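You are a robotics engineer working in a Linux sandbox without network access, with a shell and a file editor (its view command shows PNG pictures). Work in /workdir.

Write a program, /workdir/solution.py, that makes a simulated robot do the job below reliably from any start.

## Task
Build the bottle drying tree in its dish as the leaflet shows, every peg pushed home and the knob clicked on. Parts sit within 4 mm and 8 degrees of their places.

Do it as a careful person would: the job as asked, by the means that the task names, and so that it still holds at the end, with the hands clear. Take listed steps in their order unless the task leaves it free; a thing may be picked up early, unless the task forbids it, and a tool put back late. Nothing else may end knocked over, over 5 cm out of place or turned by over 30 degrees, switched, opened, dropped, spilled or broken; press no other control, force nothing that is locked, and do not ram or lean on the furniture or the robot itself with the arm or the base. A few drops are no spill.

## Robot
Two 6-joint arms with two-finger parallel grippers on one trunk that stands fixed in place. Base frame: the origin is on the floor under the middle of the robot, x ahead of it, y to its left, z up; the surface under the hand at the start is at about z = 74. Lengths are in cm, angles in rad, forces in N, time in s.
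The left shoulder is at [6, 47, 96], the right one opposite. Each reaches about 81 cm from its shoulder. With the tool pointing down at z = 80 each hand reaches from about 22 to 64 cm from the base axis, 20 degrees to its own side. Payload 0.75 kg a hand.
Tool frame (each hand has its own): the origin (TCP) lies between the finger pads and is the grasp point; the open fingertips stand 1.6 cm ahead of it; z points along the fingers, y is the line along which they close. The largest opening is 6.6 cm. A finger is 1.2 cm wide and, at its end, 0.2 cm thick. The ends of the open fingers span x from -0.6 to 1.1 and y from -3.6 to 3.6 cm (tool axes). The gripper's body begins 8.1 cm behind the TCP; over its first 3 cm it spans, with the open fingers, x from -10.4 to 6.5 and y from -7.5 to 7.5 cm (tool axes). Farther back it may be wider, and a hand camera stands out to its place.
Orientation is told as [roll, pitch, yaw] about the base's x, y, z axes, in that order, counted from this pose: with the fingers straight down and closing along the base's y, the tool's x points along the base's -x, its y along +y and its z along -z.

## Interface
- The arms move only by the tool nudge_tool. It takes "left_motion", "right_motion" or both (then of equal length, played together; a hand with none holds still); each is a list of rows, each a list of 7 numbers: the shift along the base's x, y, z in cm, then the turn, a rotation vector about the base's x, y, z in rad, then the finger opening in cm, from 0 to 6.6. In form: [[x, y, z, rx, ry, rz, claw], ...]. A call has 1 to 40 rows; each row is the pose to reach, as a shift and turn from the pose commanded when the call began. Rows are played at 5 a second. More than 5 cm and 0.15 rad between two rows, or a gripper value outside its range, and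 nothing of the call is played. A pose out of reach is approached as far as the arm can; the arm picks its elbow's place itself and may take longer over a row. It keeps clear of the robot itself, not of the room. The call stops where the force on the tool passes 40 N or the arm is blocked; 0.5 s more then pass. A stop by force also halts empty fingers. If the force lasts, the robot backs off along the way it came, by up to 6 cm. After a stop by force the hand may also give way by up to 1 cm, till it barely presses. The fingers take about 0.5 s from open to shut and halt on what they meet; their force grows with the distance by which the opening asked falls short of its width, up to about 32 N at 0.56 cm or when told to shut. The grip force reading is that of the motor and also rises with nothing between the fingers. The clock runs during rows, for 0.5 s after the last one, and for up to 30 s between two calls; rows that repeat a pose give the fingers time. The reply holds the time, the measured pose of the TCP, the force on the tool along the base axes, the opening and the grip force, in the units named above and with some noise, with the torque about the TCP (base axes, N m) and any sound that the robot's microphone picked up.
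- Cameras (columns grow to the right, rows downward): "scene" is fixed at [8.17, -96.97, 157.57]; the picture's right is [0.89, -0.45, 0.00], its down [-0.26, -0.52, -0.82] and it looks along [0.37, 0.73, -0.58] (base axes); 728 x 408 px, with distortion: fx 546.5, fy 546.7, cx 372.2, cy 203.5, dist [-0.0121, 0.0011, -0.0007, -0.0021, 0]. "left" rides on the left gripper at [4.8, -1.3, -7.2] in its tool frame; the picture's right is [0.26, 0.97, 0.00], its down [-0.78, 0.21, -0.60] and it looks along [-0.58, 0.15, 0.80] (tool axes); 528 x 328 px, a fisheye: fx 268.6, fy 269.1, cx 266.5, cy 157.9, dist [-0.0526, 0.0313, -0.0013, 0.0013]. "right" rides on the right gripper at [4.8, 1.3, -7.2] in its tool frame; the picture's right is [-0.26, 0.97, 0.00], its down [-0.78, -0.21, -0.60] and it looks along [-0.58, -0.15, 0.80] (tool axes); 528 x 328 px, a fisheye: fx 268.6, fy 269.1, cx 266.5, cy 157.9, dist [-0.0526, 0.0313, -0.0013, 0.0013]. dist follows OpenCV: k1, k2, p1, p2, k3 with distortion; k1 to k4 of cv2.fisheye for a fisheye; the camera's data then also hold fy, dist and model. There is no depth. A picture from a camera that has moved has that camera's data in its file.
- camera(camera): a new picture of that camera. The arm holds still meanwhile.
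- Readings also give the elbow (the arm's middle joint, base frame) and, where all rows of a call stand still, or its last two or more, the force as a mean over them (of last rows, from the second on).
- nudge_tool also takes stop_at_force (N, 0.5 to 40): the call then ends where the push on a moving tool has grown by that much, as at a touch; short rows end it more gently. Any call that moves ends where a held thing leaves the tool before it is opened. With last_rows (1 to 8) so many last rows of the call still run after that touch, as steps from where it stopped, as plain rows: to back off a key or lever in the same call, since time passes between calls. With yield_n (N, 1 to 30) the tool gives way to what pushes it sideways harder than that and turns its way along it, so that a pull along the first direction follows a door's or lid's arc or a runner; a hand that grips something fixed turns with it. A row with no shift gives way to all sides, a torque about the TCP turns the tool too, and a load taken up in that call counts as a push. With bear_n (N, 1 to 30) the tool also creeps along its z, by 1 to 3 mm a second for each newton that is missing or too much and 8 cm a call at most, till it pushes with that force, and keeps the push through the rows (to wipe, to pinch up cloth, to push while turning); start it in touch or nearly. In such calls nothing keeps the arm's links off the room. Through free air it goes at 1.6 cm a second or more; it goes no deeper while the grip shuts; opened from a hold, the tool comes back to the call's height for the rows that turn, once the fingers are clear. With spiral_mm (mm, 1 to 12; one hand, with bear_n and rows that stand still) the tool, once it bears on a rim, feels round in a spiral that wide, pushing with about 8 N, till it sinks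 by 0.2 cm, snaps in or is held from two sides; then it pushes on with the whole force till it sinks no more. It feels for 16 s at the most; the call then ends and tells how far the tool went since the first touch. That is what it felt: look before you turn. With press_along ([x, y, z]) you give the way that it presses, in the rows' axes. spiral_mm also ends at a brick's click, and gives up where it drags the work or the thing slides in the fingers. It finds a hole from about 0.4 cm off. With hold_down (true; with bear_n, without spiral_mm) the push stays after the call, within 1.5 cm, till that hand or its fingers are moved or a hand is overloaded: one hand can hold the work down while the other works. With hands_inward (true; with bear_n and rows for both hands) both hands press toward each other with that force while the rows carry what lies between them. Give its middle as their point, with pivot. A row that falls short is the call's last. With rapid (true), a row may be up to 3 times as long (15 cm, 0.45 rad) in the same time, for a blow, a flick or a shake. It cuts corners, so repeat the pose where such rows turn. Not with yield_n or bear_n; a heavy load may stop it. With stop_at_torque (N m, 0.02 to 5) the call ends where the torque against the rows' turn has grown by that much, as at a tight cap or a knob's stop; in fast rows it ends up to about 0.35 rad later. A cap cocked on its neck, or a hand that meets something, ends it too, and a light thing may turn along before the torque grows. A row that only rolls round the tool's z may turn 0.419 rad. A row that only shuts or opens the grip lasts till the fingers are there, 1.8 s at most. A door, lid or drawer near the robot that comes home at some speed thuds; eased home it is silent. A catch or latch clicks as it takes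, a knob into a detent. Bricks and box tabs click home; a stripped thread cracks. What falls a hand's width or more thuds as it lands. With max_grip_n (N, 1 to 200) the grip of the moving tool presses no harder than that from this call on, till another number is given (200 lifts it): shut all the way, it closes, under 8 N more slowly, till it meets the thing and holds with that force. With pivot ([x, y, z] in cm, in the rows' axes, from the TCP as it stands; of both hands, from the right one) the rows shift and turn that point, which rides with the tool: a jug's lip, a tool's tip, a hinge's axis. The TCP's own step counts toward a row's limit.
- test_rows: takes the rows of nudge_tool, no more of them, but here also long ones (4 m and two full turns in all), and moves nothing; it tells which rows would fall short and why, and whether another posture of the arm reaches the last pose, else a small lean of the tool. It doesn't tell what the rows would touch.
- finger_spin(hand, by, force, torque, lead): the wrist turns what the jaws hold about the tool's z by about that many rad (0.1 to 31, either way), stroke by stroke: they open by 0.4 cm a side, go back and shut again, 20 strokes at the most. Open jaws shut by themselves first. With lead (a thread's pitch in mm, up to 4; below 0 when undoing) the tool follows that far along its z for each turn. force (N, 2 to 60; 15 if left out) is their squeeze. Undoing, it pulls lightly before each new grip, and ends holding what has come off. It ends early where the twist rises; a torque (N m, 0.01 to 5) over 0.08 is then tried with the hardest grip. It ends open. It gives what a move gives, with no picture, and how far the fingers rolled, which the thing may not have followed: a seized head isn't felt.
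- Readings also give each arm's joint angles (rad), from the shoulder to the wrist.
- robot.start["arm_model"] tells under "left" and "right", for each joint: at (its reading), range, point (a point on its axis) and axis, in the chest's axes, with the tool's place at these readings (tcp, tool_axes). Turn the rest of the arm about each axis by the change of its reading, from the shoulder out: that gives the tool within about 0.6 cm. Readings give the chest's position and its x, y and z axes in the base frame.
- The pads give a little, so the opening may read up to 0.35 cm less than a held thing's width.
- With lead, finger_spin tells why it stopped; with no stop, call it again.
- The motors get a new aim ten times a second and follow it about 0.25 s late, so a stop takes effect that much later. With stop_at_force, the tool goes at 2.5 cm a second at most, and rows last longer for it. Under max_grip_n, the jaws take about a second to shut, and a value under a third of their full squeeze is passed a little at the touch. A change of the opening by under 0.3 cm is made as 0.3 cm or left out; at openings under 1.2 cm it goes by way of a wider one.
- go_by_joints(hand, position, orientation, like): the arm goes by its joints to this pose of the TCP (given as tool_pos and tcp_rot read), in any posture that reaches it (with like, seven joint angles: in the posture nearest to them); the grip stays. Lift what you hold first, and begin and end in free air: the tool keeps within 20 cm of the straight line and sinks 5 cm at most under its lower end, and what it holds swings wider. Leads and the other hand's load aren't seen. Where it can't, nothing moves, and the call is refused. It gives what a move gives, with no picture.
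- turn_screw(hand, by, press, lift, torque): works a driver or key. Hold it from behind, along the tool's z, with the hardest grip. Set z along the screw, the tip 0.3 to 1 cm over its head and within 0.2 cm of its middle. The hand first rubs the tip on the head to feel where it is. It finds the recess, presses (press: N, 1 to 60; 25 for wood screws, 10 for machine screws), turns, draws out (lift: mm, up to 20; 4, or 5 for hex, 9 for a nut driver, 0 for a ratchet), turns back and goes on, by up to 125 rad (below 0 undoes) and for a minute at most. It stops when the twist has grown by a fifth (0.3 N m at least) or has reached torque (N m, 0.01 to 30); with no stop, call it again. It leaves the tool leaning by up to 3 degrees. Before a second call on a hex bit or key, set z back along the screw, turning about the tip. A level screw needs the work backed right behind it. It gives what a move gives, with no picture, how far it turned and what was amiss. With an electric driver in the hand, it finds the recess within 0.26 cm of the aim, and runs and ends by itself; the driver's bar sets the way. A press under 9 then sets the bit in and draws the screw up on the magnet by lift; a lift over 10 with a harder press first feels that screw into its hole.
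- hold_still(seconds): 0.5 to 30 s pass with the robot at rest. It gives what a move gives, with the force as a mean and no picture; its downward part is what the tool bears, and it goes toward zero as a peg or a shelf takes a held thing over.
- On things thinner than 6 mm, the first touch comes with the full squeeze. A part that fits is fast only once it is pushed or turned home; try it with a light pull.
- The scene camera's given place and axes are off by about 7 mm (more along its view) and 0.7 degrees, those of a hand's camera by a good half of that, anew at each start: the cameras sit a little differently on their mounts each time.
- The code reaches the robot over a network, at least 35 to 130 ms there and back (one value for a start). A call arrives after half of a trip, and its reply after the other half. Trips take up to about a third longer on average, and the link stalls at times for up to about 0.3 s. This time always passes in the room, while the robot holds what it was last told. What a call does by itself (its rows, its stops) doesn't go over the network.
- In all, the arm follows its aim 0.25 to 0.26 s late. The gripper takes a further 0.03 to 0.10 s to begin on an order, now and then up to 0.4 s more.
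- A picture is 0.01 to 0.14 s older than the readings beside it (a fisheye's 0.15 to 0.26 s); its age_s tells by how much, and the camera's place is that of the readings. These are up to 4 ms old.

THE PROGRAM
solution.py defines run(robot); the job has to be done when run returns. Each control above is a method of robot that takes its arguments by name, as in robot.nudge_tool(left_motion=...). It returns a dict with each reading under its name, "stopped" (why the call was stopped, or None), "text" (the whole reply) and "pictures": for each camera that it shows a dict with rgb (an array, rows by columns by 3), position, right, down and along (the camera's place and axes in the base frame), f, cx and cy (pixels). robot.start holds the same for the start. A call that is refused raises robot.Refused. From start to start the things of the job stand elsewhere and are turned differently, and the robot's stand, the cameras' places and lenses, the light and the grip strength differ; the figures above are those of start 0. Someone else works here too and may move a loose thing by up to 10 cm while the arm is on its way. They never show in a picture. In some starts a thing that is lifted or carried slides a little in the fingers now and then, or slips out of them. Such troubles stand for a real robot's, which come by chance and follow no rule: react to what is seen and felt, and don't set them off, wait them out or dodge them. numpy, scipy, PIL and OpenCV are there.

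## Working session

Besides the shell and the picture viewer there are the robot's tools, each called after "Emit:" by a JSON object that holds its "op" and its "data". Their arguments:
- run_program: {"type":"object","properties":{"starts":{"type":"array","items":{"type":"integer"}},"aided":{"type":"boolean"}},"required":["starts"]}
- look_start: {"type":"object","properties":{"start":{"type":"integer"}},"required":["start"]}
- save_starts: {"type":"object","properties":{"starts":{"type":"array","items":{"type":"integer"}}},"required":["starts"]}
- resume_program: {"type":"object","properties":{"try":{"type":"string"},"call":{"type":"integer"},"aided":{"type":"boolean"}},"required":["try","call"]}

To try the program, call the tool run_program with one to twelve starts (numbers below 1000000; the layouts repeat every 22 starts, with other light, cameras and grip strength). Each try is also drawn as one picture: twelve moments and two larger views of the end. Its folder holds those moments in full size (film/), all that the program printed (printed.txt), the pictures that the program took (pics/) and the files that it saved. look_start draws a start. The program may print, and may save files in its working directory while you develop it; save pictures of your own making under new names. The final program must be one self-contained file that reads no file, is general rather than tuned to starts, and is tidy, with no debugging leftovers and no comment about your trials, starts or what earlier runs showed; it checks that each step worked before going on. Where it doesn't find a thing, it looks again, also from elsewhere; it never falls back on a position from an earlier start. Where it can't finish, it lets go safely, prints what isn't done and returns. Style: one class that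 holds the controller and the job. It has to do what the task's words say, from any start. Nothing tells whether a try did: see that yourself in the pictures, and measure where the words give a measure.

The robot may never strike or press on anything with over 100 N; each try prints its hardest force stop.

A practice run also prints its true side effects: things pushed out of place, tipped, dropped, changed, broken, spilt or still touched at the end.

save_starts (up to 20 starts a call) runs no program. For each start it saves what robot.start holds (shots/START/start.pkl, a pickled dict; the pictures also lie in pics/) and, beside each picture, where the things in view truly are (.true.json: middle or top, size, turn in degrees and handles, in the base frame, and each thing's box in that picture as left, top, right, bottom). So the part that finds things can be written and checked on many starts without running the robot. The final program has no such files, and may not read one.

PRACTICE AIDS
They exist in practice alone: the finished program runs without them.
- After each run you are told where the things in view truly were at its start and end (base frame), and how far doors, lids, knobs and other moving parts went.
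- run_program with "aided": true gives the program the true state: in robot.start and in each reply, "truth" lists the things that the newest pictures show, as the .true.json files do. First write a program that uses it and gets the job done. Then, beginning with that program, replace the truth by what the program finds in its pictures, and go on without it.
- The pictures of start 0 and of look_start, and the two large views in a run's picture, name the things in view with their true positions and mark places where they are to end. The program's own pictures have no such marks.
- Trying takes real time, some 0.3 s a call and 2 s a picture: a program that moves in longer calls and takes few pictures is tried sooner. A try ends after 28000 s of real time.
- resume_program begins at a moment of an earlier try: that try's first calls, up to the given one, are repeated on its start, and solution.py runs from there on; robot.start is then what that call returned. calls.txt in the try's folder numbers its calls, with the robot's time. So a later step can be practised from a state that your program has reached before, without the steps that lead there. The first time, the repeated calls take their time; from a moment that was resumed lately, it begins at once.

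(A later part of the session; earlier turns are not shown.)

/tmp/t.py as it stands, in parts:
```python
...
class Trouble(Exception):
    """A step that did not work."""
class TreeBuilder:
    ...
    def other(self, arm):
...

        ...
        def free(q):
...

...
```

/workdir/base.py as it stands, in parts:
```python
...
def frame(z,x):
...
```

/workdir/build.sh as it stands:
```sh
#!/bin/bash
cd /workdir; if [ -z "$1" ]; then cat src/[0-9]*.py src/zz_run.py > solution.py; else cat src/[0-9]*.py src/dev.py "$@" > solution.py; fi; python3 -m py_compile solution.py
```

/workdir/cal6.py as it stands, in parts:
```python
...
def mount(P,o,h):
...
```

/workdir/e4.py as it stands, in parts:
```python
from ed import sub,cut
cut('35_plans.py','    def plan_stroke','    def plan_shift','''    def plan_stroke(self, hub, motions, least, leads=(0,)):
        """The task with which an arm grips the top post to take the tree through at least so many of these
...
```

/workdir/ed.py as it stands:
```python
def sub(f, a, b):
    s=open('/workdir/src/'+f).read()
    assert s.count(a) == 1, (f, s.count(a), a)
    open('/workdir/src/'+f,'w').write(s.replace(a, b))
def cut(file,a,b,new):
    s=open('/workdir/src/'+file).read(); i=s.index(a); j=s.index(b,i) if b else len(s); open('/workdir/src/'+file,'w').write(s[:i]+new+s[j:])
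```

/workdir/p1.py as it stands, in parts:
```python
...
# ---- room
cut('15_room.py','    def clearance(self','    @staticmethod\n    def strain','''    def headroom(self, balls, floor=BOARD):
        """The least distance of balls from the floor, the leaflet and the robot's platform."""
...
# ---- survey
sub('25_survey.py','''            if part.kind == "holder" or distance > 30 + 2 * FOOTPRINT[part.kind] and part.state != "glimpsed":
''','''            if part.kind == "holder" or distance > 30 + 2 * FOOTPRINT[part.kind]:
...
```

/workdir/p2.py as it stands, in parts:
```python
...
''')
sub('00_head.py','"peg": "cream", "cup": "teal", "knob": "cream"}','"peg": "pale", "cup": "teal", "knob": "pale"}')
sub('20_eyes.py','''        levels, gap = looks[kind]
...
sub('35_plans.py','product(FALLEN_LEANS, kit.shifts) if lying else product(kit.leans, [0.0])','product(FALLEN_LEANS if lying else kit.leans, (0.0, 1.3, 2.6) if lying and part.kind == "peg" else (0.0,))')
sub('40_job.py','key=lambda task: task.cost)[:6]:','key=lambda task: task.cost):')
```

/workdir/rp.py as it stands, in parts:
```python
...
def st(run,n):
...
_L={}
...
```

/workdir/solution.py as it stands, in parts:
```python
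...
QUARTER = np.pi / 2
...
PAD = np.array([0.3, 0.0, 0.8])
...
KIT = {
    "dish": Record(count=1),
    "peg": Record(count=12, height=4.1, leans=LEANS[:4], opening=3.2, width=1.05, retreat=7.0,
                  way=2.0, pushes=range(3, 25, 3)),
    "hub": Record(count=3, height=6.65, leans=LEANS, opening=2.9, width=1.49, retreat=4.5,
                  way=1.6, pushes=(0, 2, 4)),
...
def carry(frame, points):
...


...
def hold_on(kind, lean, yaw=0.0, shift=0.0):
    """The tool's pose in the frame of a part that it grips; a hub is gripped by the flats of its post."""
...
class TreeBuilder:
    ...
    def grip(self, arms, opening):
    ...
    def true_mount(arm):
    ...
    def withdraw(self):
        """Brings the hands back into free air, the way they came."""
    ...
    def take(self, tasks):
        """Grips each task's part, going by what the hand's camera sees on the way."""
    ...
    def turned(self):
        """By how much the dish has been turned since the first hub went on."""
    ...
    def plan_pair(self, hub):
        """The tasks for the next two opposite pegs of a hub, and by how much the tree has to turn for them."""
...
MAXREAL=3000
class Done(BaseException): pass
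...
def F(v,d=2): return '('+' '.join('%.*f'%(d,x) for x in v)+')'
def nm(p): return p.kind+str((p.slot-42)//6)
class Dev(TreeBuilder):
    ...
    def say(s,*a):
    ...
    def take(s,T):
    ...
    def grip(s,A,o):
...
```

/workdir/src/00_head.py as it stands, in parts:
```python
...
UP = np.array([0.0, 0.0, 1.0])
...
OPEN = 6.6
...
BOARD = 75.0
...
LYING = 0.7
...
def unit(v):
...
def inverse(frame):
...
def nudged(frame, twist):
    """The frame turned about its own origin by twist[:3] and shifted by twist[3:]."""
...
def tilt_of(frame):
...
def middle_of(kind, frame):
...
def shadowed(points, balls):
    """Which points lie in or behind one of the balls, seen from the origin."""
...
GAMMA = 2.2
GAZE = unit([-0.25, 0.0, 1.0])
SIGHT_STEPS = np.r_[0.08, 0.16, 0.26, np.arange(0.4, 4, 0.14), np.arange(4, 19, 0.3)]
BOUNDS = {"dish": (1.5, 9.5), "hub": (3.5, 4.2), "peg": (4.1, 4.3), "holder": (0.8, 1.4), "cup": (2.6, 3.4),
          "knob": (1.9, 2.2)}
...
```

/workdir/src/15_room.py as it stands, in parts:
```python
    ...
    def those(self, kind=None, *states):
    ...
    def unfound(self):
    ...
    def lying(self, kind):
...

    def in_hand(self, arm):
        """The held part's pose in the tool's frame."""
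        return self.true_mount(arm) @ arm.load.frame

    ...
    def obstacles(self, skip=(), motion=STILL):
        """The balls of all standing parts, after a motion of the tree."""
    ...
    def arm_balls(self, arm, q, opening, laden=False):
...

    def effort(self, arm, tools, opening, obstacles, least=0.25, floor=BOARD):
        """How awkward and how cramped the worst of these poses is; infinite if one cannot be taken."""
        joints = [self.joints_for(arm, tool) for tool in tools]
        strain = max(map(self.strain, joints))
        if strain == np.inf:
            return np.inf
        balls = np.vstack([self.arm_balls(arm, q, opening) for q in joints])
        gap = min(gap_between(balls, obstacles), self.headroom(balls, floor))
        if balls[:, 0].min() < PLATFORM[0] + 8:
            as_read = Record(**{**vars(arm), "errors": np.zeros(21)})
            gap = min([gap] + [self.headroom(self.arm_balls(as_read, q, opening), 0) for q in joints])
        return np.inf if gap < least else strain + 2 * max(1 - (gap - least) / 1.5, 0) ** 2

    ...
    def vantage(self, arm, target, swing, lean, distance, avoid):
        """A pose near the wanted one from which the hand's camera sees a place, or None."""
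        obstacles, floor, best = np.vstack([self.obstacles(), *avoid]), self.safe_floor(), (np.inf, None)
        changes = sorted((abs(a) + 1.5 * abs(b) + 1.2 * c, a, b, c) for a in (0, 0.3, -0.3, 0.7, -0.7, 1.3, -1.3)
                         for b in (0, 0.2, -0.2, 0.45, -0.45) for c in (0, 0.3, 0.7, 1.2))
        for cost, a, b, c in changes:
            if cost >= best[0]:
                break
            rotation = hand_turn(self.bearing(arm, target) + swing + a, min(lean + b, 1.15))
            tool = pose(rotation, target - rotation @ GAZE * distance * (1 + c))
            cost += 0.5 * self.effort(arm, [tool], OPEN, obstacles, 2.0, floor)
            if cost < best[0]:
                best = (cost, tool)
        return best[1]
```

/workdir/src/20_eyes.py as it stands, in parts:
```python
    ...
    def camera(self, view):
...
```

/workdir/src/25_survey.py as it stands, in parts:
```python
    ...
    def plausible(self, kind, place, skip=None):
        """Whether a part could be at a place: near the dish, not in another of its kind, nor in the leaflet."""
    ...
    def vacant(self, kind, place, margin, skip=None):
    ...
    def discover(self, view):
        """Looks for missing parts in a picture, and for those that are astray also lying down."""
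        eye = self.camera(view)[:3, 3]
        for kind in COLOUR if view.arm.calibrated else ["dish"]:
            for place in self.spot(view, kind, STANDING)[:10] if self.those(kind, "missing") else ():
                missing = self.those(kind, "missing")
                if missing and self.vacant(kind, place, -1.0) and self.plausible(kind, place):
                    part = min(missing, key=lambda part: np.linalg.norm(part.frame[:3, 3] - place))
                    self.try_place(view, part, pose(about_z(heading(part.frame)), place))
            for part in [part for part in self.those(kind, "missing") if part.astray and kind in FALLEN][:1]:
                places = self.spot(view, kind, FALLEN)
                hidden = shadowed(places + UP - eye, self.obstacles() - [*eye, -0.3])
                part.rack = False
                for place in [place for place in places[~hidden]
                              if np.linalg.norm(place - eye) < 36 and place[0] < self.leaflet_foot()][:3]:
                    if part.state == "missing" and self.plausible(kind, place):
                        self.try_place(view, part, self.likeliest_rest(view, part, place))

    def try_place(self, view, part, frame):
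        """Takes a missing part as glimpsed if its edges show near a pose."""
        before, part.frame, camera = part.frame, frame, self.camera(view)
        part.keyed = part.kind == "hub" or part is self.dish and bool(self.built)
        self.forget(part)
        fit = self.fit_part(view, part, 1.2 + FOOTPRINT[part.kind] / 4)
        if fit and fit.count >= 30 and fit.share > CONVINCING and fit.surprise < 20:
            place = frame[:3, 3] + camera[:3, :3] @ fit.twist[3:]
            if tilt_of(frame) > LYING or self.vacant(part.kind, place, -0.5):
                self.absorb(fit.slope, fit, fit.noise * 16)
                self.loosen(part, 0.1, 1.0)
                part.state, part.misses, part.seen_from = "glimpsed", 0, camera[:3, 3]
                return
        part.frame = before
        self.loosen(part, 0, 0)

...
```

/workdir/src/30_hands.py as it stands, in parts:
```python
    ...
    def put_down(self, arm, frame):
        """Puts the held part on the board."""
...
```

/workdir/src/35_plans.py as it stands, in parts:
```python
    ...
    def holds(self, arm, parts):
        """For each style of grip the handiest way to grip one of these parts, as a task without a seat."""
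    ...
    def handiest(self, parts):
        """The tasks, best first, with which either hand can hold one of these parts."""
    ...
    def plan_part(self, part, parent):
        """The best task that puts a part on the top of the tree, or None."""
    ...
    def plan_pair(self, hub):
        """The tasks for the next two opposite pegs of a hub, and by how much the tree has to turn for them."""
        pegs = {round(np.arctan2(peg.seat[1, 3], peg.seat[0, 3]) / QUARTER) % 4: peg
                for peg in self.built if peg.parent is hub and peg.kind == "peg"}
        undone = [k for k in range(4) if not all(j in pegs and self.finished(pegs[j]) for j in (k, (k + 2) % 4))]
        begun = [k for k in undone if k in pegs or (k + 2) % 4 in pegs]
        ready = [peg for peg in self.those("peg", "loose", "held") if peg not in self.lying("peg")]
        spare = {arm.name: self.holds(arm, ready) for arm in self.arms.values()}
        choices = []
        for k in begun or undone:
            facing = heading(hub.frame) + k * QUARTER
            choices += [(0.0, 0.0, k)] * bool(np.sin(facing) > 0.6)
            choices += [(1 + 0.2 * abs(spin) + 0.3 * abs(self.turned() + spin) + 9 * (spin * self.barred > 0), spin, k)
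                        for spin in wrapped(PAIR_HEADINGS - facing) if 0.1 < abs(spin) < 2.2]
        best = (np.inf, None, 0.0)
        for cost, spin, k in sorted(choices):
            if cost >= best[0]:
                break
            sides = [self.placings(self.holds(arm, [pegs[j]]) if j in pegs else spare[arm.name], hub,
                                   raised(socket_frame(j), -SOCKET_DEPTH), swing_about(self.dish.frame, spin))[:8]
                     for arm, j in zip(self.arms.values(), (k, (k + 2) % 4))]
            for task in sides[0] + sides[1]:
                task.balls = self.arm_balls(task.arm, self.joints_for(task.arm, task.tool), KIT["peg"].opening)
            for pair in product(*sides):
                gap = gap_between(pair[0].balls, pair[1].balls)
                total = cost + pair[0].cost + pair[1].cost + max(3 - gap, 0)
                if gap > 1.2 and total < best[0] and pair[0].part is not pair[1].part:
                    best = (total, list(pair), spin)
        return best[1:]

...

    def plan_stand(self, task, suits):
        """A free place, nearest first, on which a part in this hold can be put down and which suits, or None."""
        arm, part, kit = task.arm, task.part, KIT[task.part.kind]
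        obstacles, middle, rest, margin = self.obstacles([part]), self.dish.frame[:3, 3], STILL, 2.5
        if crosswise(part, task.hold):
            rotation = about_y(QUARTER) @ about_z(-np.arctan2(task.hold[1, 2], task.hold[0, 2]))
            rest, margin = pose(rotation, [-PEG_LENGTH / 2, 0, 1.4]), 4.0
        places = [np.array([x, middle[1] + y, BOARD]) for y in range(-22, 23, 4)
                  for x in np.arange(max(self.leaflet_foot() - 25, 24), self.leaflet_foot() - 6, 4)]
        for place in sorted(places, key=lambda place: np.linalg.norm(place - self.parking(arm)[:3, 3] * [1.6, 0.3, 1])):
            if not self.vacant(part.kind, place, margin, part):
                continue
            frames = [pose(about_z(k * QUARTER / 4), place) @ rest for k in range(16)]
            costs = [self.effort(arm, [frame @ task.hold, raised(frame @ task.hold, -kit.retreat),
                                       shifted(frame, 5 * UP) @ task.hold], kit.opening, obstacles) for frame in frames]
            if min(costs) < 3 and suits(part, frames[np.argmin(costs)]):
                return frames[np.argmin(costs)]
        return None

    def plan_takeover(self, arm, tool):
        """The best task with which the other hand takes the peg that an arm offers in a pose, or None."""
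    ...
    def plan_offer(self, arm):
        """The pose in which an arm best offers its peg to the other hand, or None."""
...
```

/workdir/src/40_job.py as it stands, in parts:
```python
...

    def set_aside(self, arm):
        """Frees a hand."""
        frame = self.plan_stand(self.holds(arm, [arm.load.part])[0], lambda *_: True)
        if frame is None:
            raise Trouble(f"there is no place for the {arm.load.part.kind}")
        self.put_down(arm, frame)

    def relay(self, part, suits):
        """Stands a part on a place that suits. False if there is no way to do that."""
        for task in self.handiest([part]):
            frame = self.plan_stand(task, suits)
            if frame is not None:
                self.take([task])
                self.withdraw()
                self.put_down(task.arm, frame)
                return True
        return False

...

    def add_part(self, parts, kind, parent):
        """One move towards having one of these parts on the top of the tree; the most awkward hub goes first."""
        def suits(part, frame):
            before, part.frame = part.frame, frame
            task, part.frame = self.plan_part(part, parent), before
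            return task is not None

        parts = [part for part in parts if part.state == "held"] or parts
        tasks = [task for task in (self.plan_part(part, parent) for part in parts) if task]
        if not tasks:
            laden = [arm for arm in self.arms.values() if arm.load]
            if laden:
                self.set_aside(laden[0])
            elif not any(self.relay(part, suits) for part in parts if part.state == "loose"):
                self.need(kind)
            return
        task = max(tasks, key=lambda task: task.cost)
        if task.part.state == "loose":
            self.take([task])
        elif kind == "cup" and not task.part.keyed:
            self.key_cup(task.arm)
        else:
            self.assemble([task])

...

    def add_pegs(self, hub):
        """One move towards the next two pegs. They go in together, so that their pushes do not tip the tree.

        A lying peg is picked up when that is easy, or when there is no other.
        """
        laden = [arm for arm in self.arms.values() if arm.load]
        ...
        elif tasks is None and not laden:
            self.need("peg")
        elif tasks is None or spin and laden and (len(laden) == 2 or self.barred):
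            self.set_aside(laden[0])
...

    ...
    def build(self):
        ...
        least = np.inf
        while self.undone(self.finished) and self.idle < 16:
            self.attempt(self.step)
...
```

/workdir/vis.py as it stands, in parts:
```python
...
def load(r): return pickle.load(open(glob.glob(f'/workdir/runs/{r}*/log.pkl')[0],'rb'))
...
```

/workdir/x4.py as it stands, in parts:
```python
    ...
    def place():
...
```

```bash
cd /workdir; cat > p3.py <<'E'
from ed import sub,cut
sub('25_survey.py','''            place = frame[:3, 3] + camera[:3, :3] @ fit.twist[3:]
            if tilt_of(frame) > LYING or self.vacant(part.kind, place, -0.5):
''','''            place = middle_of(part.kind, camera @ nudged(inverse(camera) @ frame, fit.twist))
            if self.plausible(part.kind, place) if tilt_of(frame) > LYING else self.vacant(part.kind, place, -0.5):
''')
sub('25_survey.py','''                hidden = shadowed(places + UP - eye, self.obstacles() - [*eye, -0.3])
''','''                hidden = shadowed(1.03 * (places + UP - eye), self.obstacles() - [*eye, -0.3])
''')
sub('15_room.py','''    def effort(self, arm, tools, opening, obstacles, least=0.25, floor=BOARD):''','''    def effort(self, arm, tools, opening, obstacles, least=0.25, floor=BOARD, laden=False):''')
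sub('15_room.py','''        balls = np.vstack([self.arm_balls(arm, q, opening) for q in joints])''','''        balls = np.vstack([self.arm_balls(arm, q, opening, laden) for q in joints])''')
sub('15_room.py','''        """A pose near the wanted one from which the hand's camera sees a place, or None."""
''','''        """A pose near the wanted one from which the hand's camera sees a place, past what it holds; or None."""
        gaze = unit(GAZE + np.multiply(GLANCE, [1, -np.sign(arm.mount[1, 3]), 1]) * bool(arm.load))
''')
sub('15_room.py','''target - rotation @ GAZE * distance * (1 + c))
            cost += 0.5 * self.effort(arm, [tool], OPEN, obstacles, 2.0, floor)''','''target - rotation @ gaze * distance * (1 + c))
            cost += 0.5 * self.effort(arm, [tool], OPEN, obstacles, 2.0, floor, True)''')
sub('00_head.py','''GAZE = unit([-0.25, 0.0, 1.0])
''','''GAZE = unit([-0.25, 0.0, 1.0])
GLANCE = (-0.3, 0.8, 0.0)
''')
E
python3 p3.py; grep -n "inspect(" src/*.py
```

```text
src/25_survey.py:92:    def inspect(self, arm, target, swing=0.0, lean=0.3, distance=14.0, avoid=()):
src/25_survey.py:121:            view = self.inspect(arm, [*target, BOARD + 2], swing, lean, distance)
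src/25_survey.py:136:                self.inspect(self.nearest_arm(target), target, swing)
src/25_survey.py:153:                self.inspect(self.nearest_arm(target), target, (0, 0.5, -0.4)[k % 3], 0.3, 19)
src/25_survey.py:168:            view = self.inspect(self.nearest_arm(dish.frame[:3, 3]), dish.frame[:3, 3] + 3 * UP, swing, 0.1, 8)
src/30_hands.py:146:        if self.inspect(self.other(arm), carry(task.parent.frame @ task.seat, 2 * UP), 0.0, 0.7, 12, busy):
src/30_hands.py:283:            views = [self.inspect(arm, target, swing, 0.6, 10)] if arm else [self.watch(arm) for arm in arms]
```

```bash
cd /workdir; cat > p3.py <<'E'
from ed import sub,cut
sub('35_plans.py','''    def plan_stand(self, task, suits):
        """A free place, nearest first, on which a part in this hold can be put down and which suits, or None."""
''','''    def supposing(self, part, frame, question):
        """The answer to a question about a part, if that stood loose in a pose and both hands were free."""
        left, right = self.arms.values()
        before = part.frame, part.state, left.load, right.load
        part.frame, part.state, left.load, right.load = frame, "loose", None, None
        answer = question(part)
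        part.frame, part.state, left.load, right.load = before
        return answer

    def plan_stand(self, task, suits):
        """A free place, nearest first, on which a part in this hold can be put down and which suits, or None."""
''')
sub('35_plans.py','''and suits(part, frames[np.argmin(costs)]):''','''and self.supposing(part, frames[np.argmin(costs)], suits):''')
cut('40_job.py','    def set_aside','    def relay','''    def set_aside(self, arm):
        """Frees a hand; the part goes where the other hand gets at it too, if there is such a place."""
        task = self.holds(arm, [arm.load.part])[0]
        for suits in (lambda part: self.holds(self.other(arm), [part]), lambda _: True):
            frame = self.plan_stand(task, suits)
            if frame is not None:
                self.put_down(arm, frame)
                return
        raise Trouble(f"there is no place for the {task.part.kind}")

''')
cut('40_job.py','''        def suits(part, frame):''','''        parts = [part for part in parts if part.state == "held"]''','')
sub('40_job.py','''            elif not any(self.relay(part, suits) for part in parts if part.state == "loose"):''',
'''            elif not any(self.relay(part, lambda it: self.plan_part(it, parent)) for part in parts if part.state == "loose"):''')
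E
python3 p3.py; ./build.sh x1.py; (python3 t.py 1 110 > d1.txt &  python3 t.py 2 110 > d2.txt; wait); cat d1.txt d2.txt
```

```text
free r 13.3 bearing 52 dir 78 reach [66, 71] to leaflet 9 11 [(-0.1, 'dish'), (7.4, 'hub'), (7.8, 'peg')]
dish r 10.5 bearing 126 dir -159 reach [57, 58] to leaflet 21 10 [(-0.2, 'dish'), (7.0, 'hub'), (7.2, 'peg')]
free r 14.5 bearing 96 dir 155 reach [47, 74] to leaflet 28 5 [(0.3, 'hub'), (2.8, 'dish'), (9.3, 'hub')]
free r 17.3 bearing 15 dir -173 reach [69, 78] to leaflet 0 6 [(3.5, 'dish'), (11.2, 'hub'), (11.4, 'peg')]
dish r 13.1 bearing -50 dir -26 reach [72, 61] to leaflet 18 5 [(-0.2, 'dish'), (7.5, 'hub'), (7.9, 'peg')]
free r 19.7 bearing 45 dir -150 reach [71, 76] to leaflet 3 3 [(6.2, 'dish'), (9.3, 'hub'), (12.1, 'holder')]
dish r 10.3 bearing 89 dir 10 reach [62, 62] to leaflet 14 3 [(-0.3, 'dish'), (6.7, 'hub'), (6.9, 'peg')]
free r 23.7 bearing -46 dir 173 reach [89, 63] to leaflet 8 5 [(0.4, 'hub'), (5.2, 'cup'), (6.0, 'holder')]
free r 10.4 bearing 110 dir 19 reach [59, 60] to leaflet 19 6 [(0.1, 'dish'), (7.1, 'hub'), (7.2, 'peg')]
dish r 10.0 bearing -129 dir -41 reach [62, 54] to leaflet 22 3 [(-0.3, 'dish'), (1.7, 'knob'), (7.4, 'hub')]
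free r 16.8 bearing -106 dir 10 reach [79, 41] to leaflet 21 13 [(-0.2, 'cup'), (5.3, 'dish'), (11.8, 'peg')]
free r 21.1 bearing 39 dir 52 reach [63, 84] to leaflet 10 3 [(1.0, 'hub'), (7.4, 'dish'), (11.2, 'hub')]
free r 11.3 bearing 56 dir -17 reach [65, 69] to leaflet 11 13 [(0.5, 'dish'), (7.8, 'hub'), (8.0, 'peg')]
free r 43.8 bearing 65 dir 132 reach [62, 100] to leaflet 0 8 [(10.0, 'holder'), (14.0, 'holder'), (16.5, 'holder')]
free 86 now: any 0.87 easy 0.57 last: any 0.88 easy 0.59
dish 10 now: any 0.60 easy 0.20 last: any 0.60 easy 0.20
touch 14 now: any 1.00 easy 0.57 last: any 1.00 easy 0.71
0.12816246206110174
dish r 12.6 bearing 35 dir -176 reach [62, 76] to leaflet 6 5 [(-0.3, 'dish'), (6.9, 'hub'), (7.2, 'peg')]
dish r 12.9 bearing 59 dir 28 reach [62, 73] to leaflet 16 3 [(-0.2, 'dish'), (6.9, 'hub'), (7.1, 'peg')]
free r 17.8 bearing -27 dir -119 reach [86, 64] to leaflet -1 3 [(7.4, 'dish'), (8.2, 'hub'), (14.0, 'hub')]
free r 18.1 bearing -131 dir -162 reach [65, 37] to leaflet 26 6 [(0.9, 'cup'), (4.8, 'dish'), (9.5, 'hub')]
touch r 18.5 bearing 85 dir 141 reach [48, 79] to leaflet 25 3 [(-0.2, 'hub'), (6.5, 'dish'), (7.7, 'holder')]
free r 10.7 bearing 66 dir 146 reach [65, 66] to leaflet 14 11 [(-0.0, 'dish'), (7.0, 'hub'), (7.1, 'peg')]
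touch r 23.5 bearing -67 dir -177 reach [92, 54] to leaflet 8 8 [(-0.2, 'hub'), (7.1, 'holder'), (8.4, 'holder')]
free r 16.1 bearing 25 dir 19 reach [71, 66] to leaflet 0 6 [(2.3, 'dish'), (9.3, 'hub'), (9.4, 'peg')]
touch r 13.6 bearing 76 dir 148 reach [52, 75] to leaflet 24 5 [(-0.2, 'hub'), (2.7, 'dish'), (8.3, 'hub')]
touch r 17.8 bearing -103 dir -42 reach [80, 42] to leaflet 19 8 [(-0.2, 'cup'), (3.0, 'hub'), (6.0, 'dish')]
free r 14.2 bearing 54 dir 17 reach [63, 73] to leaflet 15 8 [(1.3, 'dish'), (8.1, 'hub'), (8.2, 'peg')]
touch r 17.9 bearing 83 dir -34 reach [48, 79] to leaflet 25 6 [(-0.2, 'hub'), (6.3, 'dish'), (7.9, 'holder')]
dish r 10.3 bearing 57 dir 141 reach [67, 68] to leaflet 11 5 [(-0.2, 'dish'), (7.3, 'hub'), (7.6, 'peg')]
free r 30.2 bearing -124 dir 101 reach [74, 25] to leaflet 31 8 [(3.0, 'holder'), (5.8, 'holder'), (6.5, 'cup')]
free 81 now: any 0.85 easy 0.52 last: any 0.93 easy 0.54
touch 23 now: any 0.70 easy 0.48 last: any 0.78 easy 0.52
dish 6 now: any 0.50 easy 0.33 last: any 0.50 easy 0.33
0.12461726015264338
```

```bash
cd /workdir; cat > p3.py <<'E'
from ed import sub,cut
cut('40_job.py','    def relay','    def add_part','''    def relay(self, parts, suits):
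        """Stands one of these parts on a place that suits. False if there is no way to do that."""
        for task in (task for part in parts if part.state == "loose" for task in self.handiest([part])):
            frame = self.plan_stand(task, suits)
            if frame is not None:
                self.take([task])
                self.withdraw()
                self.put_down(task.arm, frame)
                return True
        return False

    def need(self, kind):
        """Raises the trouble that there is no part of a kind to go on with; missing and lying ones are sought anew."""
        missing = self.those(kind, "missing", "glimpsed")
        for part in missing + self.lying(kind):
            part.state, part.sought = "missing", False
        raise Trouble(f"a {kind} is not to be found" if missing else f"no {kind} can be brought to its seat")

''')
sub('40_job.py','''            elif not any(self.relay(part, lambda it: self.plan_part(it, parent)) for part in parts if part.state == "loose"):''',
'''            elif not self.relay(parts, lambda part: self.plan_part(part, parent)):''')
sub('40_job.py','''    def add_pegs(self, hub):''','''    def share_pegs(self):
        """Brings a peg within reach of a hand that has none."""
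        pegs = self.ready_pegs()
        for arm in self.arms.values():
            if len(pegs) > 1 and not self.holds(arm, pegs) and self.relay(pegs, lambda peg: self.holds(arm, [peg])):
                return
        self.need("peg")

    def add_pegs(self, hub):''')
sub('40_job.py','''            self.need("peg")
        elif tasks is None or spin''','''            self.share_pegs()
        elif tasks is None or spin''')
sub('35_plans.py','''        ready = [peg for peg in self.those("peg", "loose", "held") if peg not in self.lying("peg")]
        spare = {arm.name: self.holds(arm, ready) for arm in self.arms.values()}''','''        spare = {arm.name: self.holds(arm, self.ready_pegs()) for arm in self.arms.values()}''')
sub('15_room.py','''    def in_hand(self, arm):''','''    def ready_pegs(self):
        return [peg for peg in self.those("peg", "loose", "held") if peg not in self.lying("peg")]

    def in_hand(self, arm):''')
sub('40_job.py','self.idle < 16','self.idle < 26')
E
python3 p3.py
cat > x1.py <<'E'
MAXTROUBLE=30; MAXREAL=3000; PEGS=12; PDROP=.5; KINDS=('peg',)
class Dev(Dev):
    fuse=None
    def note_load(s,t):
        if not hasattr(s,'rng'): s.rng=np.random.default_rng(int(abs(s.reading['left_tool_pos'][0])*100))
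        calm=not s.unfound() and not s.lying('peg') and all(p.rack or not getattr(p,'dropped',0) for p in s.those('peg','loose','held'))
        if calm and t.part.kind in KINDS and t.part.state=='loose' and not getattr(t.part,'dropped',0) and s.fuse is None and s.rng.uniform()<PDROP: s.fuse=t.arm.name; t.part.dropped=1
        super().note_load(t)
    def travel(s,a,g):
        s.go=a.load and s.fuse==a.name and a.name
        try: super().travel(a,g)
        finally: s.go=None
    def play(s,paths,**o):
        h=getattr(s,'go',None)
        if not h or h not in paths: return super().play(paths,**o)
        a=s.arms[h]; P=paths[h]; s.go=s.fuse=None; k=max(1,int(len(P)*s.rng.uniform(.1,.65)))
        super().play({h:P[:k]}); a.opening=KIT[a.load.part.kind].width+1.2; super().play({h:(P[k:]+P[-1:]*3)[:3]}); s.say('DROP',nm(a.load.part),F(s.tool(a)[:3,3],0)); s.grip([a],0); return False
    def step(s):
        if len(s.those('peg','built'))>=PEGS and PEGS<12 and not s.lying('peg'): raise Done()
        if any(t['centre'][2]<60 for t in s.robot.truth or []): s.say('FLOOR'); raise Done()
        super().step()
E
./build.sh x1.py; cat > t4.py <<'E'
from rp import *
from solution import *
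run='036_start7'
s=st(run,678); a=s.arms['right']; task=s.holds(a,[a.load.part])[0]; t0=time.time()
print(s.plan_stand(task,lambda p:s.holds(s.arms['left'],[p])),time.time()-t0)
s=st(run,691); t0=time.time()
for t in s.handiest([s.parts[9]]): print(t.arm.name,s.plan_stand(t,lambda p:s.holds(s.arms['left'],[p]))[:3,3],time.time()-t0)
s=st(run,271); t0=time.time(); a=s.arms['left']
for sh in (-.2,-3.1,.7,1.8):
    h=hold_on('peg',QUARTER,0,sh); a.load.frame=inverse(s.true_mount(a))@inverse(h); t0=time.time()
    tool=s.plan_offer(a); t=s.plan_takeover(a,tool); print(sh,'->',carry(t.hold,PAD)[2],np.arccos(-t.hold[2,2]),t.cost,time.time()-t0)
    h=hold_on('peg',-QUARTER,0,sh); a.load.frame=inverse(s.true_mount(a))@inverse(h); t0=time.time()
    tool=s.plan_offer(a); t=s.plan_takeover(a,tool); print(sh,'->',carry(t.hold,PAD)[2],np.arccos(-t.hold[2,2]),t.cost,time.time()-t0)
E
python3 t4.py
```

```text
[[ 1.    0.    0.   41.07]
 [ 0.    1.    0.   -4.54]
 [ 0.    0.    1.   75.  ]
 [ 0.    0.    0.    1.  ]] 0.15062999725341797
right [41.07 -4.54 75.  ] 0.2028944492340088
right [41.07 -4.54 75.  ] 0.3490884304046631
right [41.07 -4.54 75.  ] 0.48552870750427246
right [41.07 -4.54 75.  ] 0.6181397438049316
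-0.2 -> 6.199999999999999 0.3500000000000001 3.014369715267028 7.003440618515015
-0.2 -> 6.199999999999999 0.0 3.052864037476067 5.507430553436279
-3.1 -> 4.1 0.3500000000000001 0.08115462280380589 6.9556193351745605
-3.1 -> 4.1 0.0 0.058515764616305026 5.422187805175781
0.7 -> 0.9999999999999996 2.1 8.0 7.081528902053833
0.7 -> 0.9999999999999996 2.1 8.0 5.522113084793091
1.8 -> 0.9999999999999996 2.1 8.0 6.87314510345459
1.8 -> 0.9999999999999996 2.1 8.0 5.298448085784912
```

Emit:
{"op": "run_program", "data": {"starts": [1,3,5,8], "aided": true}}

```text
start 1: the program ran to its end; ended at 1764 s after 931 calls; force stops 0; side effects: none; picture: runs/037_start1/film.png
truly, at the start (base frame, cm): bottle tree dish middle [52.2, 9.9, 77.1], turned -91.0 degrees; bottle tree hub middle [55.6, 26.6, 78.5], turned -174.0 degrees; bottle peg middle [41.8, 38.6, 79.1], turned -91.0 degrees; bottle peg middle [50.3, 38.4, 79.1], turned -91.0 degrees; bottle peg middle [58.8, 38.2, 79.1], turned -91.0 degrees; bottle peg middle [41.9, 44.6, 79.1], turned -91.0 degrees; bottle tree hub middle [56.3, -7.7, 78.5], turned -91.0 degrees; bottle peg middle [50.4, 44.4, 79.1], turned -91.0 degrees; bottle peg middle [58.9, 44.2, 79.1], turned -91.0 degrees; bottle peg middle [40.5, -18.4, 79.1], turned -91.0 degrees; bottle peg middle [49.0, -18.6, 79.1], turned -91.0 degrees; bottle tree hub middle [36.4, 15.2, 78.5], turned -70.0 degrees; bottle peg middle [57.5, -18.7, 79.1], turned -91.0 degrees; bottle peg middle [40.4, -24.4, 79.1], turned -91.0 degrees; bottle peg middle [48.9, -24.6, 79.1], turned -91.0 degrees; bottle peg middle [57.4, -24.7, 79.1], turned -91.0 degrees
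truly, at the end (base frame, cm): bottle tree dish middle [49.0, 7.6, 77.1], turned -91.0 degrees; bottle tree hub middle [49.1, 7.6, 86.5], turned 135.0 degrees; bottle peg middle [52.3, 10.9, 88.0], turned 132.0 degrees; bottle peg middle [44.4, 7.6, 82.6], turned 50.0 degrees; bottle peg middle [45.7, 10.8, 88.0], turned 8.0 degrees; bottle peg middle [53.7, 7.6, 82.6], turned 53.0 degrees; bottle tree hub middle [49.0, 7.6, 81.1], turned -90.0 degrees; bottle peg middle [49.0, 12.2, 82.6], turned 178.0 degrees; bottle peg middle [49.1, 12.2, 93.4], turned -129.0 degrees; bottle peg middle [49.1, 2.9, 82.6], turned 22.0 degrees; bottle peg middle [45.8, 4.3, 88.0], turned -87.0 degrees; bottle tree hub middle [49.1, 7.6, 91.9], turned 90.0 degrees; bottle peg middle [53.7, 7.5, 93.4], turned 76.0 degrees; bottle peg middle [49.1, 2.9, 93.4], turned -2.0 degrees; bottle peg middle [52.4, 4.3, 88.0], turned 35.0 degrees; bottle peg middle [44.4, 7.6, 93.4], turned -127.0 degrees
The drying tree is built.

start 3: the program ran to its end; ended at 1653 s after 885 calls; force stops 0; side effects: none; picture: runs/037_start3/film.png
truly, at the start (base frame, cm): bottle tree dish middle [51.2, 2.3, 77.1], turned -90.0 degrees; bottle tree hub middle [53.6, 18.1, 78.5], turned 163.0 degrees; bottle peg middle [40.1, 30.8, 79.1], turned -90.0 degrees; bottle peg middle [48.6, 30.8, 79.1], turned -90.0 degrees; bottle peg middle [57.1, 30.9, 79.1], turned -90.0 degrees; bottle peg middle [40.0, 36.8, 79.1], turned -90.0 degrees; bottle tree hub middle [55.8, -15.1, 78.5], turned -90.0 degrees; bottle peg middle [48.5, 36.8, 79.1], turned -90.0 degrees; bottle peg middle [57.0, 36.9, 79.1], turned -90.0 degrees; bottle peg middle [40.4, -26.2, 79.1], turned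 -90.0 degrees; bottle peg middle [48.9, -26.2, 79.1], turned -90.0 degrees; bottle tree hub middle [34.2, 6.4, 78.5], turned 126.0 degrees; bottle peg middle [57.4, -26.1, 79.1], turned -90.0 degrees; bottle peg middle [40.4, -32.2, 79.1], turned -90.0 degrees; bottle peg middle [48.9, -32.2, 79.1], turned -90.0 degrees; bottle peg middle [57.4, -32.1, 79.1], turned -90.0 degrees
truly, at the end (base frame, cm): bottle tree dish middle [47.8, 4.5, 77.1], turned -93.0 degrees; bottle tree hub middle [47.8, 4.5, 86.5], turned 134.0 degrees; bottle peg middle [51.1, 7.7, 88.0], turned 89.0 degrees; bottle peg middle [48.0, 9.1, 82.6], turned 112.0 degrees; bottle peg middle [43.2, 4.6, 93.4], turned 76.0 degrees; bottle peg middle [47.9, 9.1, 93.4], turned 177.0 degrees; bottle tree hub middle [47.8, 4.5, 81.1], turned -92.0 degrees; bottle peg middle [44.6, 7.8, 88.0], turned 161.0 degrees; bottle peg middle [52.4, 4.4, 93.4], turned -150.0 degrees; bottle peg middle [47.7, -0.2, 82.6], turned -38.0 degrees; bottle peg middle [52.5, 4.3, 82.6], turned 174.0 degrees; bottle tree hub middle [47.8, 4.5, 91.9], turned 89.0 degrees; bottle peg middle [51.0, 1.2, 88.0], turned 2.0 degrees; bottle peg middle [44.5, 1.3, 88.0], turned 150.0 degrees; bottle peg middle [43.2, 4.7, 82.6], turned -91.0 degrees; bottle peg middle [47.7, -0.2, 93.7], turned -140.0 degrees
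The drying tree is built.

start 5: the program ran to its end; ended at 1094 s after 574 calls; force stops 0; side effects: none; picture: runs/037_start5/film.png
truly, at the start (base frame, cm): bottle tree dish middle [47.3, 0.3, 77.1], turned -90.0 degrees; bottle tree hub middle [51.2, 22.4, 78.5], turned -1.0 degrees; bottle peg middle [36.2, 28.8, 79.1], turned -90.0 degrees; bottle peg middle [44.7, 28.8, 79.1], turned -90.0 degrees; bottle peg middle [53.2, 28.9, 79.1], turned -90.0 degrees; bottle peg middle [36.2, 34.8, 79.1], turned -90.0 degrees; bottle tree hub middle [51.8, -17.1, 78.5], turned -90.0 degrees; bottle peg middle [44.7, 34.8, 79.1], turned -90.0 degrees; bottle peg middle [53.2, 34.9, 79.1], turned -90.0 degrees; bottle peg middle [36.3, -28.2, 79.1], turned -90.0 degrees; bottle peg middle [44.8, -28.2, 79.1], turned -90.0 degrees; bottle tree hub middle [31.5, 17.1, 78.5], turned -41.0 degrees; bottle peg middle [53.3, -28.1, 79.1], turned -90.0 degrees; bottle peg middle [36.3, -34.2, 79.1], turned -90.0 degrees; bottle peg middle [44.8, -34.2, 79.1], turned -90.0 degrees; bottle peg middle [53.3, -34.1, 79.1], turned -90.0 degrees
truly, at the end (base frame, cm): bottle tree dish middle [46.6, 3.1, 77.1], turned -110.0 degrees; bottle tree hub middle [46.7, 3.2, 86.5], turned -155.0 degrees; bottle peg middle [48.3, 7.5, 82.6], turned 96.0 degrees; bottle peg middle [42.4, 4.7, 82.6], turned 61.0 degrees; bottle peg middle [50.9, 5.1, 88.0], turned 26.0 degrees; bottle peg middle [44.8, 7.4, 88.0], turned -155.0 degrees; bottle tree hub middle [46.7, 3.1, 81.1], turned -110.0 degrees; bottle peg middle [51.0, 1.5, 82.6], turned 71.0 degrees; bottle peg middle [37.3, -10.6, 79.1], turned 106.0 degrees; bottle peg middle [42.5, 1.2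, 88.0], turned -102.0 degrees; bottle peg middle [45.1, -1.2, 82.6], turned -57.0 degrees; bottle tree hub middle [46.8, 3.2, 91.9], turned -110.0 degrees; bottle peg middle [53.3, -28.1, 79.1], turned -90.0 degrees; bottle peg middle [48.6, -1.0, 88.0], turned -118.0 degrees; bottle peg middle [48.3, 7.5, 93.5], turned 121.0 degrees; bottle peg middle [45.1, -1.1, 93.4], turned 91.0 degrees
Not in place: 2 x peg, 1 x cup, 1 x knob.

start 8: the program ran to its end; ended at 1459 s after 790 calls; force stops 0; side effects: none; picture: runs/037_start8/film.png
truly, at the start (base frame, cm): bottle tree dish middle [47.3, -8.7, 77.1], turned -89.0 degrees; bottle tree hub middle [51.4, 8.9, 78.5], turned -89.0 degrees; bottle peg middle [35.7, 19.6, 79.1], turned -89.0 degrees; bottle peg middle [44.2, 19.8, 79.1], turned -89.0 degrees; bottle peg middle [52.7, 19.9, 79.1], turned -89.0 degrees; bottle peg middle [35.6, 25.6, 79.1], turned -89.0 degrees; bottle tree hub middle [30.8, -24.4, 78.5], turned -102.0 degrees; bottle peg middle [44.1, 25.8, 79.1], turned -89.0 degrees; bottle peg middle [52.6, 25.9, 79.1], turned -89.0 degrees; bottle peg middle [36.9, -37.4, 79.1], turned -89.0 degrees; bottle peg middle [45.4, -37.2, 79.1], turned -89.0 degrees; bottle tree hub middle [31.1, 10.1, 78.5], turned 48.0 degrees; bottle peg middle [37.0, -43.4, 79.1], turned -89.0 degrees; bottle peg middle [45.5, -43.2, 79.1], turned -89.0 degrees; bottle peg middle [54.0, -43.0, 79.1], turned -89.0 degrees; teal stopper cup middle [32.7, -13.0, 77.4], turned -119.0 degrees
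truly, at the end (base frame, cm): bottle tree dish middle [46.3, -6.6, 77.1], turned -85.0 degrees; bottle tree hub middle [46.3, -6.6, 81.1], turned -85.0 degrees; bottle peg middle [46.0, -2.0, 82.6], turned 125.0 degrees; bottle peg middle [51.0, -6.2, 82.6], turned -14.0 degrees; bottle peg middle [49.4, -3.1, 88.0], turned 155.0 degrees; bottle peg middle [41.7, -7.0, 82.6], turned -84.0 degrees; bottle tree hub middle [46.3, -6.6, 91.9], turned 94.0 degrees; bottle peg middle [43.3, -10.1, 88.0], turned 150.0 degrees; bottle peg middle [42.8, -3.6, 88.0], turned 115.0 degrees; bottle peg middle [49.9, -9.7, 88.0], turned 13.0 degrees; bottle tree hub middle [46.3, -6.6, 86.5], turned 139.0 degrees; bottle peg middle [51.0, -6.2, 93.4], turned 87.0 degrees; bottle peg middle [46.6, -11.2, 93.4], turned -140.0 degrees; bottle peg middle [46.0, -1.9, 93.4], turned -172.0 degrees; bottle peg middle [41.7, -6.9, 93.4], turned -85.0 degrees; teal stopper cup middle [46.3, -6.6, 96.2], turned -41.0 degrees
The drying tree is built.
```

```bash
cd /workdir; for k in 5; do cut -c1-200 runs/037_start$k/dev.txt | grep -v "  press\|  leave\|  seat" | uniq | tail -60; done
```

```text
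[54] search: unfound [] dish0(48 1) hub13(53 -17) hub14(51 23) hub15(32 18) cup16(32 -22) knob17(34 -3)
[56]   key left -0
[58]   key left 3
[68] assemble@67 r hub13 c0.1 t=101
[111] move@96 l lean 0.4 lead 0 by 0 turned -1 (46.8 2.3) T(0.5 0.7 -0.0)y0 true yaws -91 -91
[124] assemble@123 l peg5 c0.1 r peg1 c0.1 t=197
[126] DROP peg5 (46 17 86)
[127]   LOST peg5 (46 17 86)
[127] TROUBLE a part slipped out of the fingers step/add_pegs/assemble/line_up/travel/through/perform
[127]   DOWN ['peg(40.1 13.6 75.8) t93 y122']
[131] search: unfound [] dish0(47 2) hub14(51 23) hub15(32 18) cup16(32 -22) knob17(34 -2)
[141] assemble@140 l peg6 c0.1 r peg1 c0.1 t=226
[187] move@171 l lean 0.5 lead 0 by 66 turned 64 (46.4 2.9) T(0.4 0.8 -0.0)y1 true yaws -26 -26
[187] take@187 left peg5 lean 1.57 s3.9 c1.3 (43.8 16.4 76.0)(-0.83 -0.55 -0.06) T(0.2 0.6 -0.1)
[196]   DOWN ['peg(40.1 13.5 75.8) t93 y122']
[198] hand_over@196 left peg5 s=3.9 lean 1.58 (30 8 100)
[200] take@196 right peg5 lean 0.35 s6.2 c3.2 (33.5 10.2 99.5)(-0.85 -0.52 -0.04) T(0.2 0.5 0.1)
[221] assemble@220 l peg7 c0.5 r peg5 c0.3 t=388
[263] assemble@262 l hub14 c0.0 t=471
[304] assemble@303 l peg8 c0.1 r peg2 c0.5 t=544
[350] move@333 l lean 0.6 lead 0 by -86 turned -21 (47.0 3.9) T(0.4 0.8 -0.1)y1 true yaws -110 -110 -156
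[363] assemble@362 l peg9 c0.4 r peg3 c0.6 t=660
[365] DROP peg9 (45 14 92)
[366]   LOST peg9 (45 14 92)
[366] TROUBLE a part slipped out of the fingers step/add_pegs/assemble/line_up/travel/through/perform
[366]   DOWN ['peg(45.8 23.4 75.8) t93 y-158']
[372] search: unfound [] dish0(47 4) hub15(32 18) cup16(31 -22) knob17(34 -2)
[382] assemble@381 l peg10 c0.4 r peg3 c0.6 t=690
[421] assemble@420 l hub15 c0.0 t=761
[449] take@449 left peg9 lean 1.57 s3.9 c1.2 (47.6 20.4 75.9)(-0.41 0.91 -0.07) T(0.2 0.7 -0.2)
[458]   DOWN ['peg(45.8 23.4 75.8) t93 y-157']
[460] hand_over@458 left peg9 s=4.0 lean 1.54 (30 8 100)
[463] take@458 right peg9 lean 0.35 s6.2 c3.4 (28.8 12.0 98.4)(0.25 -0.94 0.24) T(0.2 0.6 0.1)
[472]   got r peg9 off (0.28 0.01 -0.10) (-0 0 0) w 1.04
[474] put_down peg9 (42 -10)
[495] put_down peg4 (38 -6)
[521] assemble@520 l peg4 c0.2 r peg12 c0.1 t=960
[561] put_down peg9 (38 -10)
[572] TROUBLE no peg can be brought to its seat step/add_pegs/share_pegs/need
[574] END t=1094 real 1592 {'peg': 2, 'cup': 1, 'knob': 1} pegs 10 proud max 0.02 z(81.1 86.5 91.9) true yaws -110 -110 -155 -110 dish moved 2.9 -20
```

```bash
cd /workdir; ls runs/037_start5/st | sort -n | tr '\n' ' '; cat > t4.py <<'E'
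from rp import *
from solution import *
run='037_start5'
for n in (473,486,507,551,560,572):
  try: s=st(run,n)
  except Exception as e: continue
  print(n,[(nm(p),p.state,F(p.frame[:3,3],1)) for p in s.parts if p.kind=='peg' and p.state!='built'])
  hub=[p for p in s.built if p.kind=='hub'][-1]
  T,spin=s.plan_pair(hub); print('  ',spin, T and [(nm(t.part),t.cost) for t in T], s.barred, s.turned())
  for a in s.arms.values():
    print('  ',a.name,[(nm(t.part),round(t.cost,1),round(np.arccos(-t.hold[2,2]),2)) for t in s.holds(a,s.ready_pegs())])
E
python3 t4.py
```

```text
2.pkl 58.pkl 67.pkl 96.pkl 111.pkl 123.pkl 127.pkl 140.pkl 171.pkl 187.pkl 196.pkl 210.pkl 220.pkl 253.pkl 262.pkl 291.pkl 303.pkl 333.pkl 350.pkl 362.pkl 366.pkl 381.pkl 411.pkl 420.pkl 449.pkl 458.pkl 473.pkl 485.pkl 506.pkl 520.pkl 551.pkl 572.pkl 473 [('peg4', 'loose', '(45.7 -33.6 75.0)'), ('peg9', 'held', '(28.8 11.8 98.4)'), ('peg11', 'loose', '(54.2 -27.5 75.0)'), ('peg12', 'loose', '(54.2 -33.5 75.0)')]
   0.0 None 0 -0.3601427048181982
   left []
   right [('peg9', 0.0, np.float64(0.35))]
551 [('peg9', 'loose', '(41.5 -10.0 75.0)'), ('peg11', 'loose', '(54.1 -27.7 75.0)')]
   0.0 None 0 -0.36172512986240735
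   left []
   right [('peg9', np.float64(0.0), np.float64(0.0)), ('peg9', np.float64(0.1), np.float64(0.17)), ('peg9', np.float64(0.2), np.float64(0.35)), ('peg9', np.float64(0.3), np.float64(0.5))]
572 [('peg9', 'loose', '(37.6 -10.3 75.0)'), ('peg11', 'loose', '(54.1 -27.6 75.0)')]
   0.0 None 0 -0.36356423931341375
   left [('peg9', np.float64(3.1), np.float64(0.35)), ('peg9', np.float64(0.9), np.float64(0.5))]
   right [('peg9', np.float64(0.0), np.float64(0.0)), ('peg9', np.float64(0.1), np.float64(0.17)), ('peg9', np.float64(0.2), np.float64(0.35)), ('peg9', np.float64(0.3), np.float64(0.5))]
```

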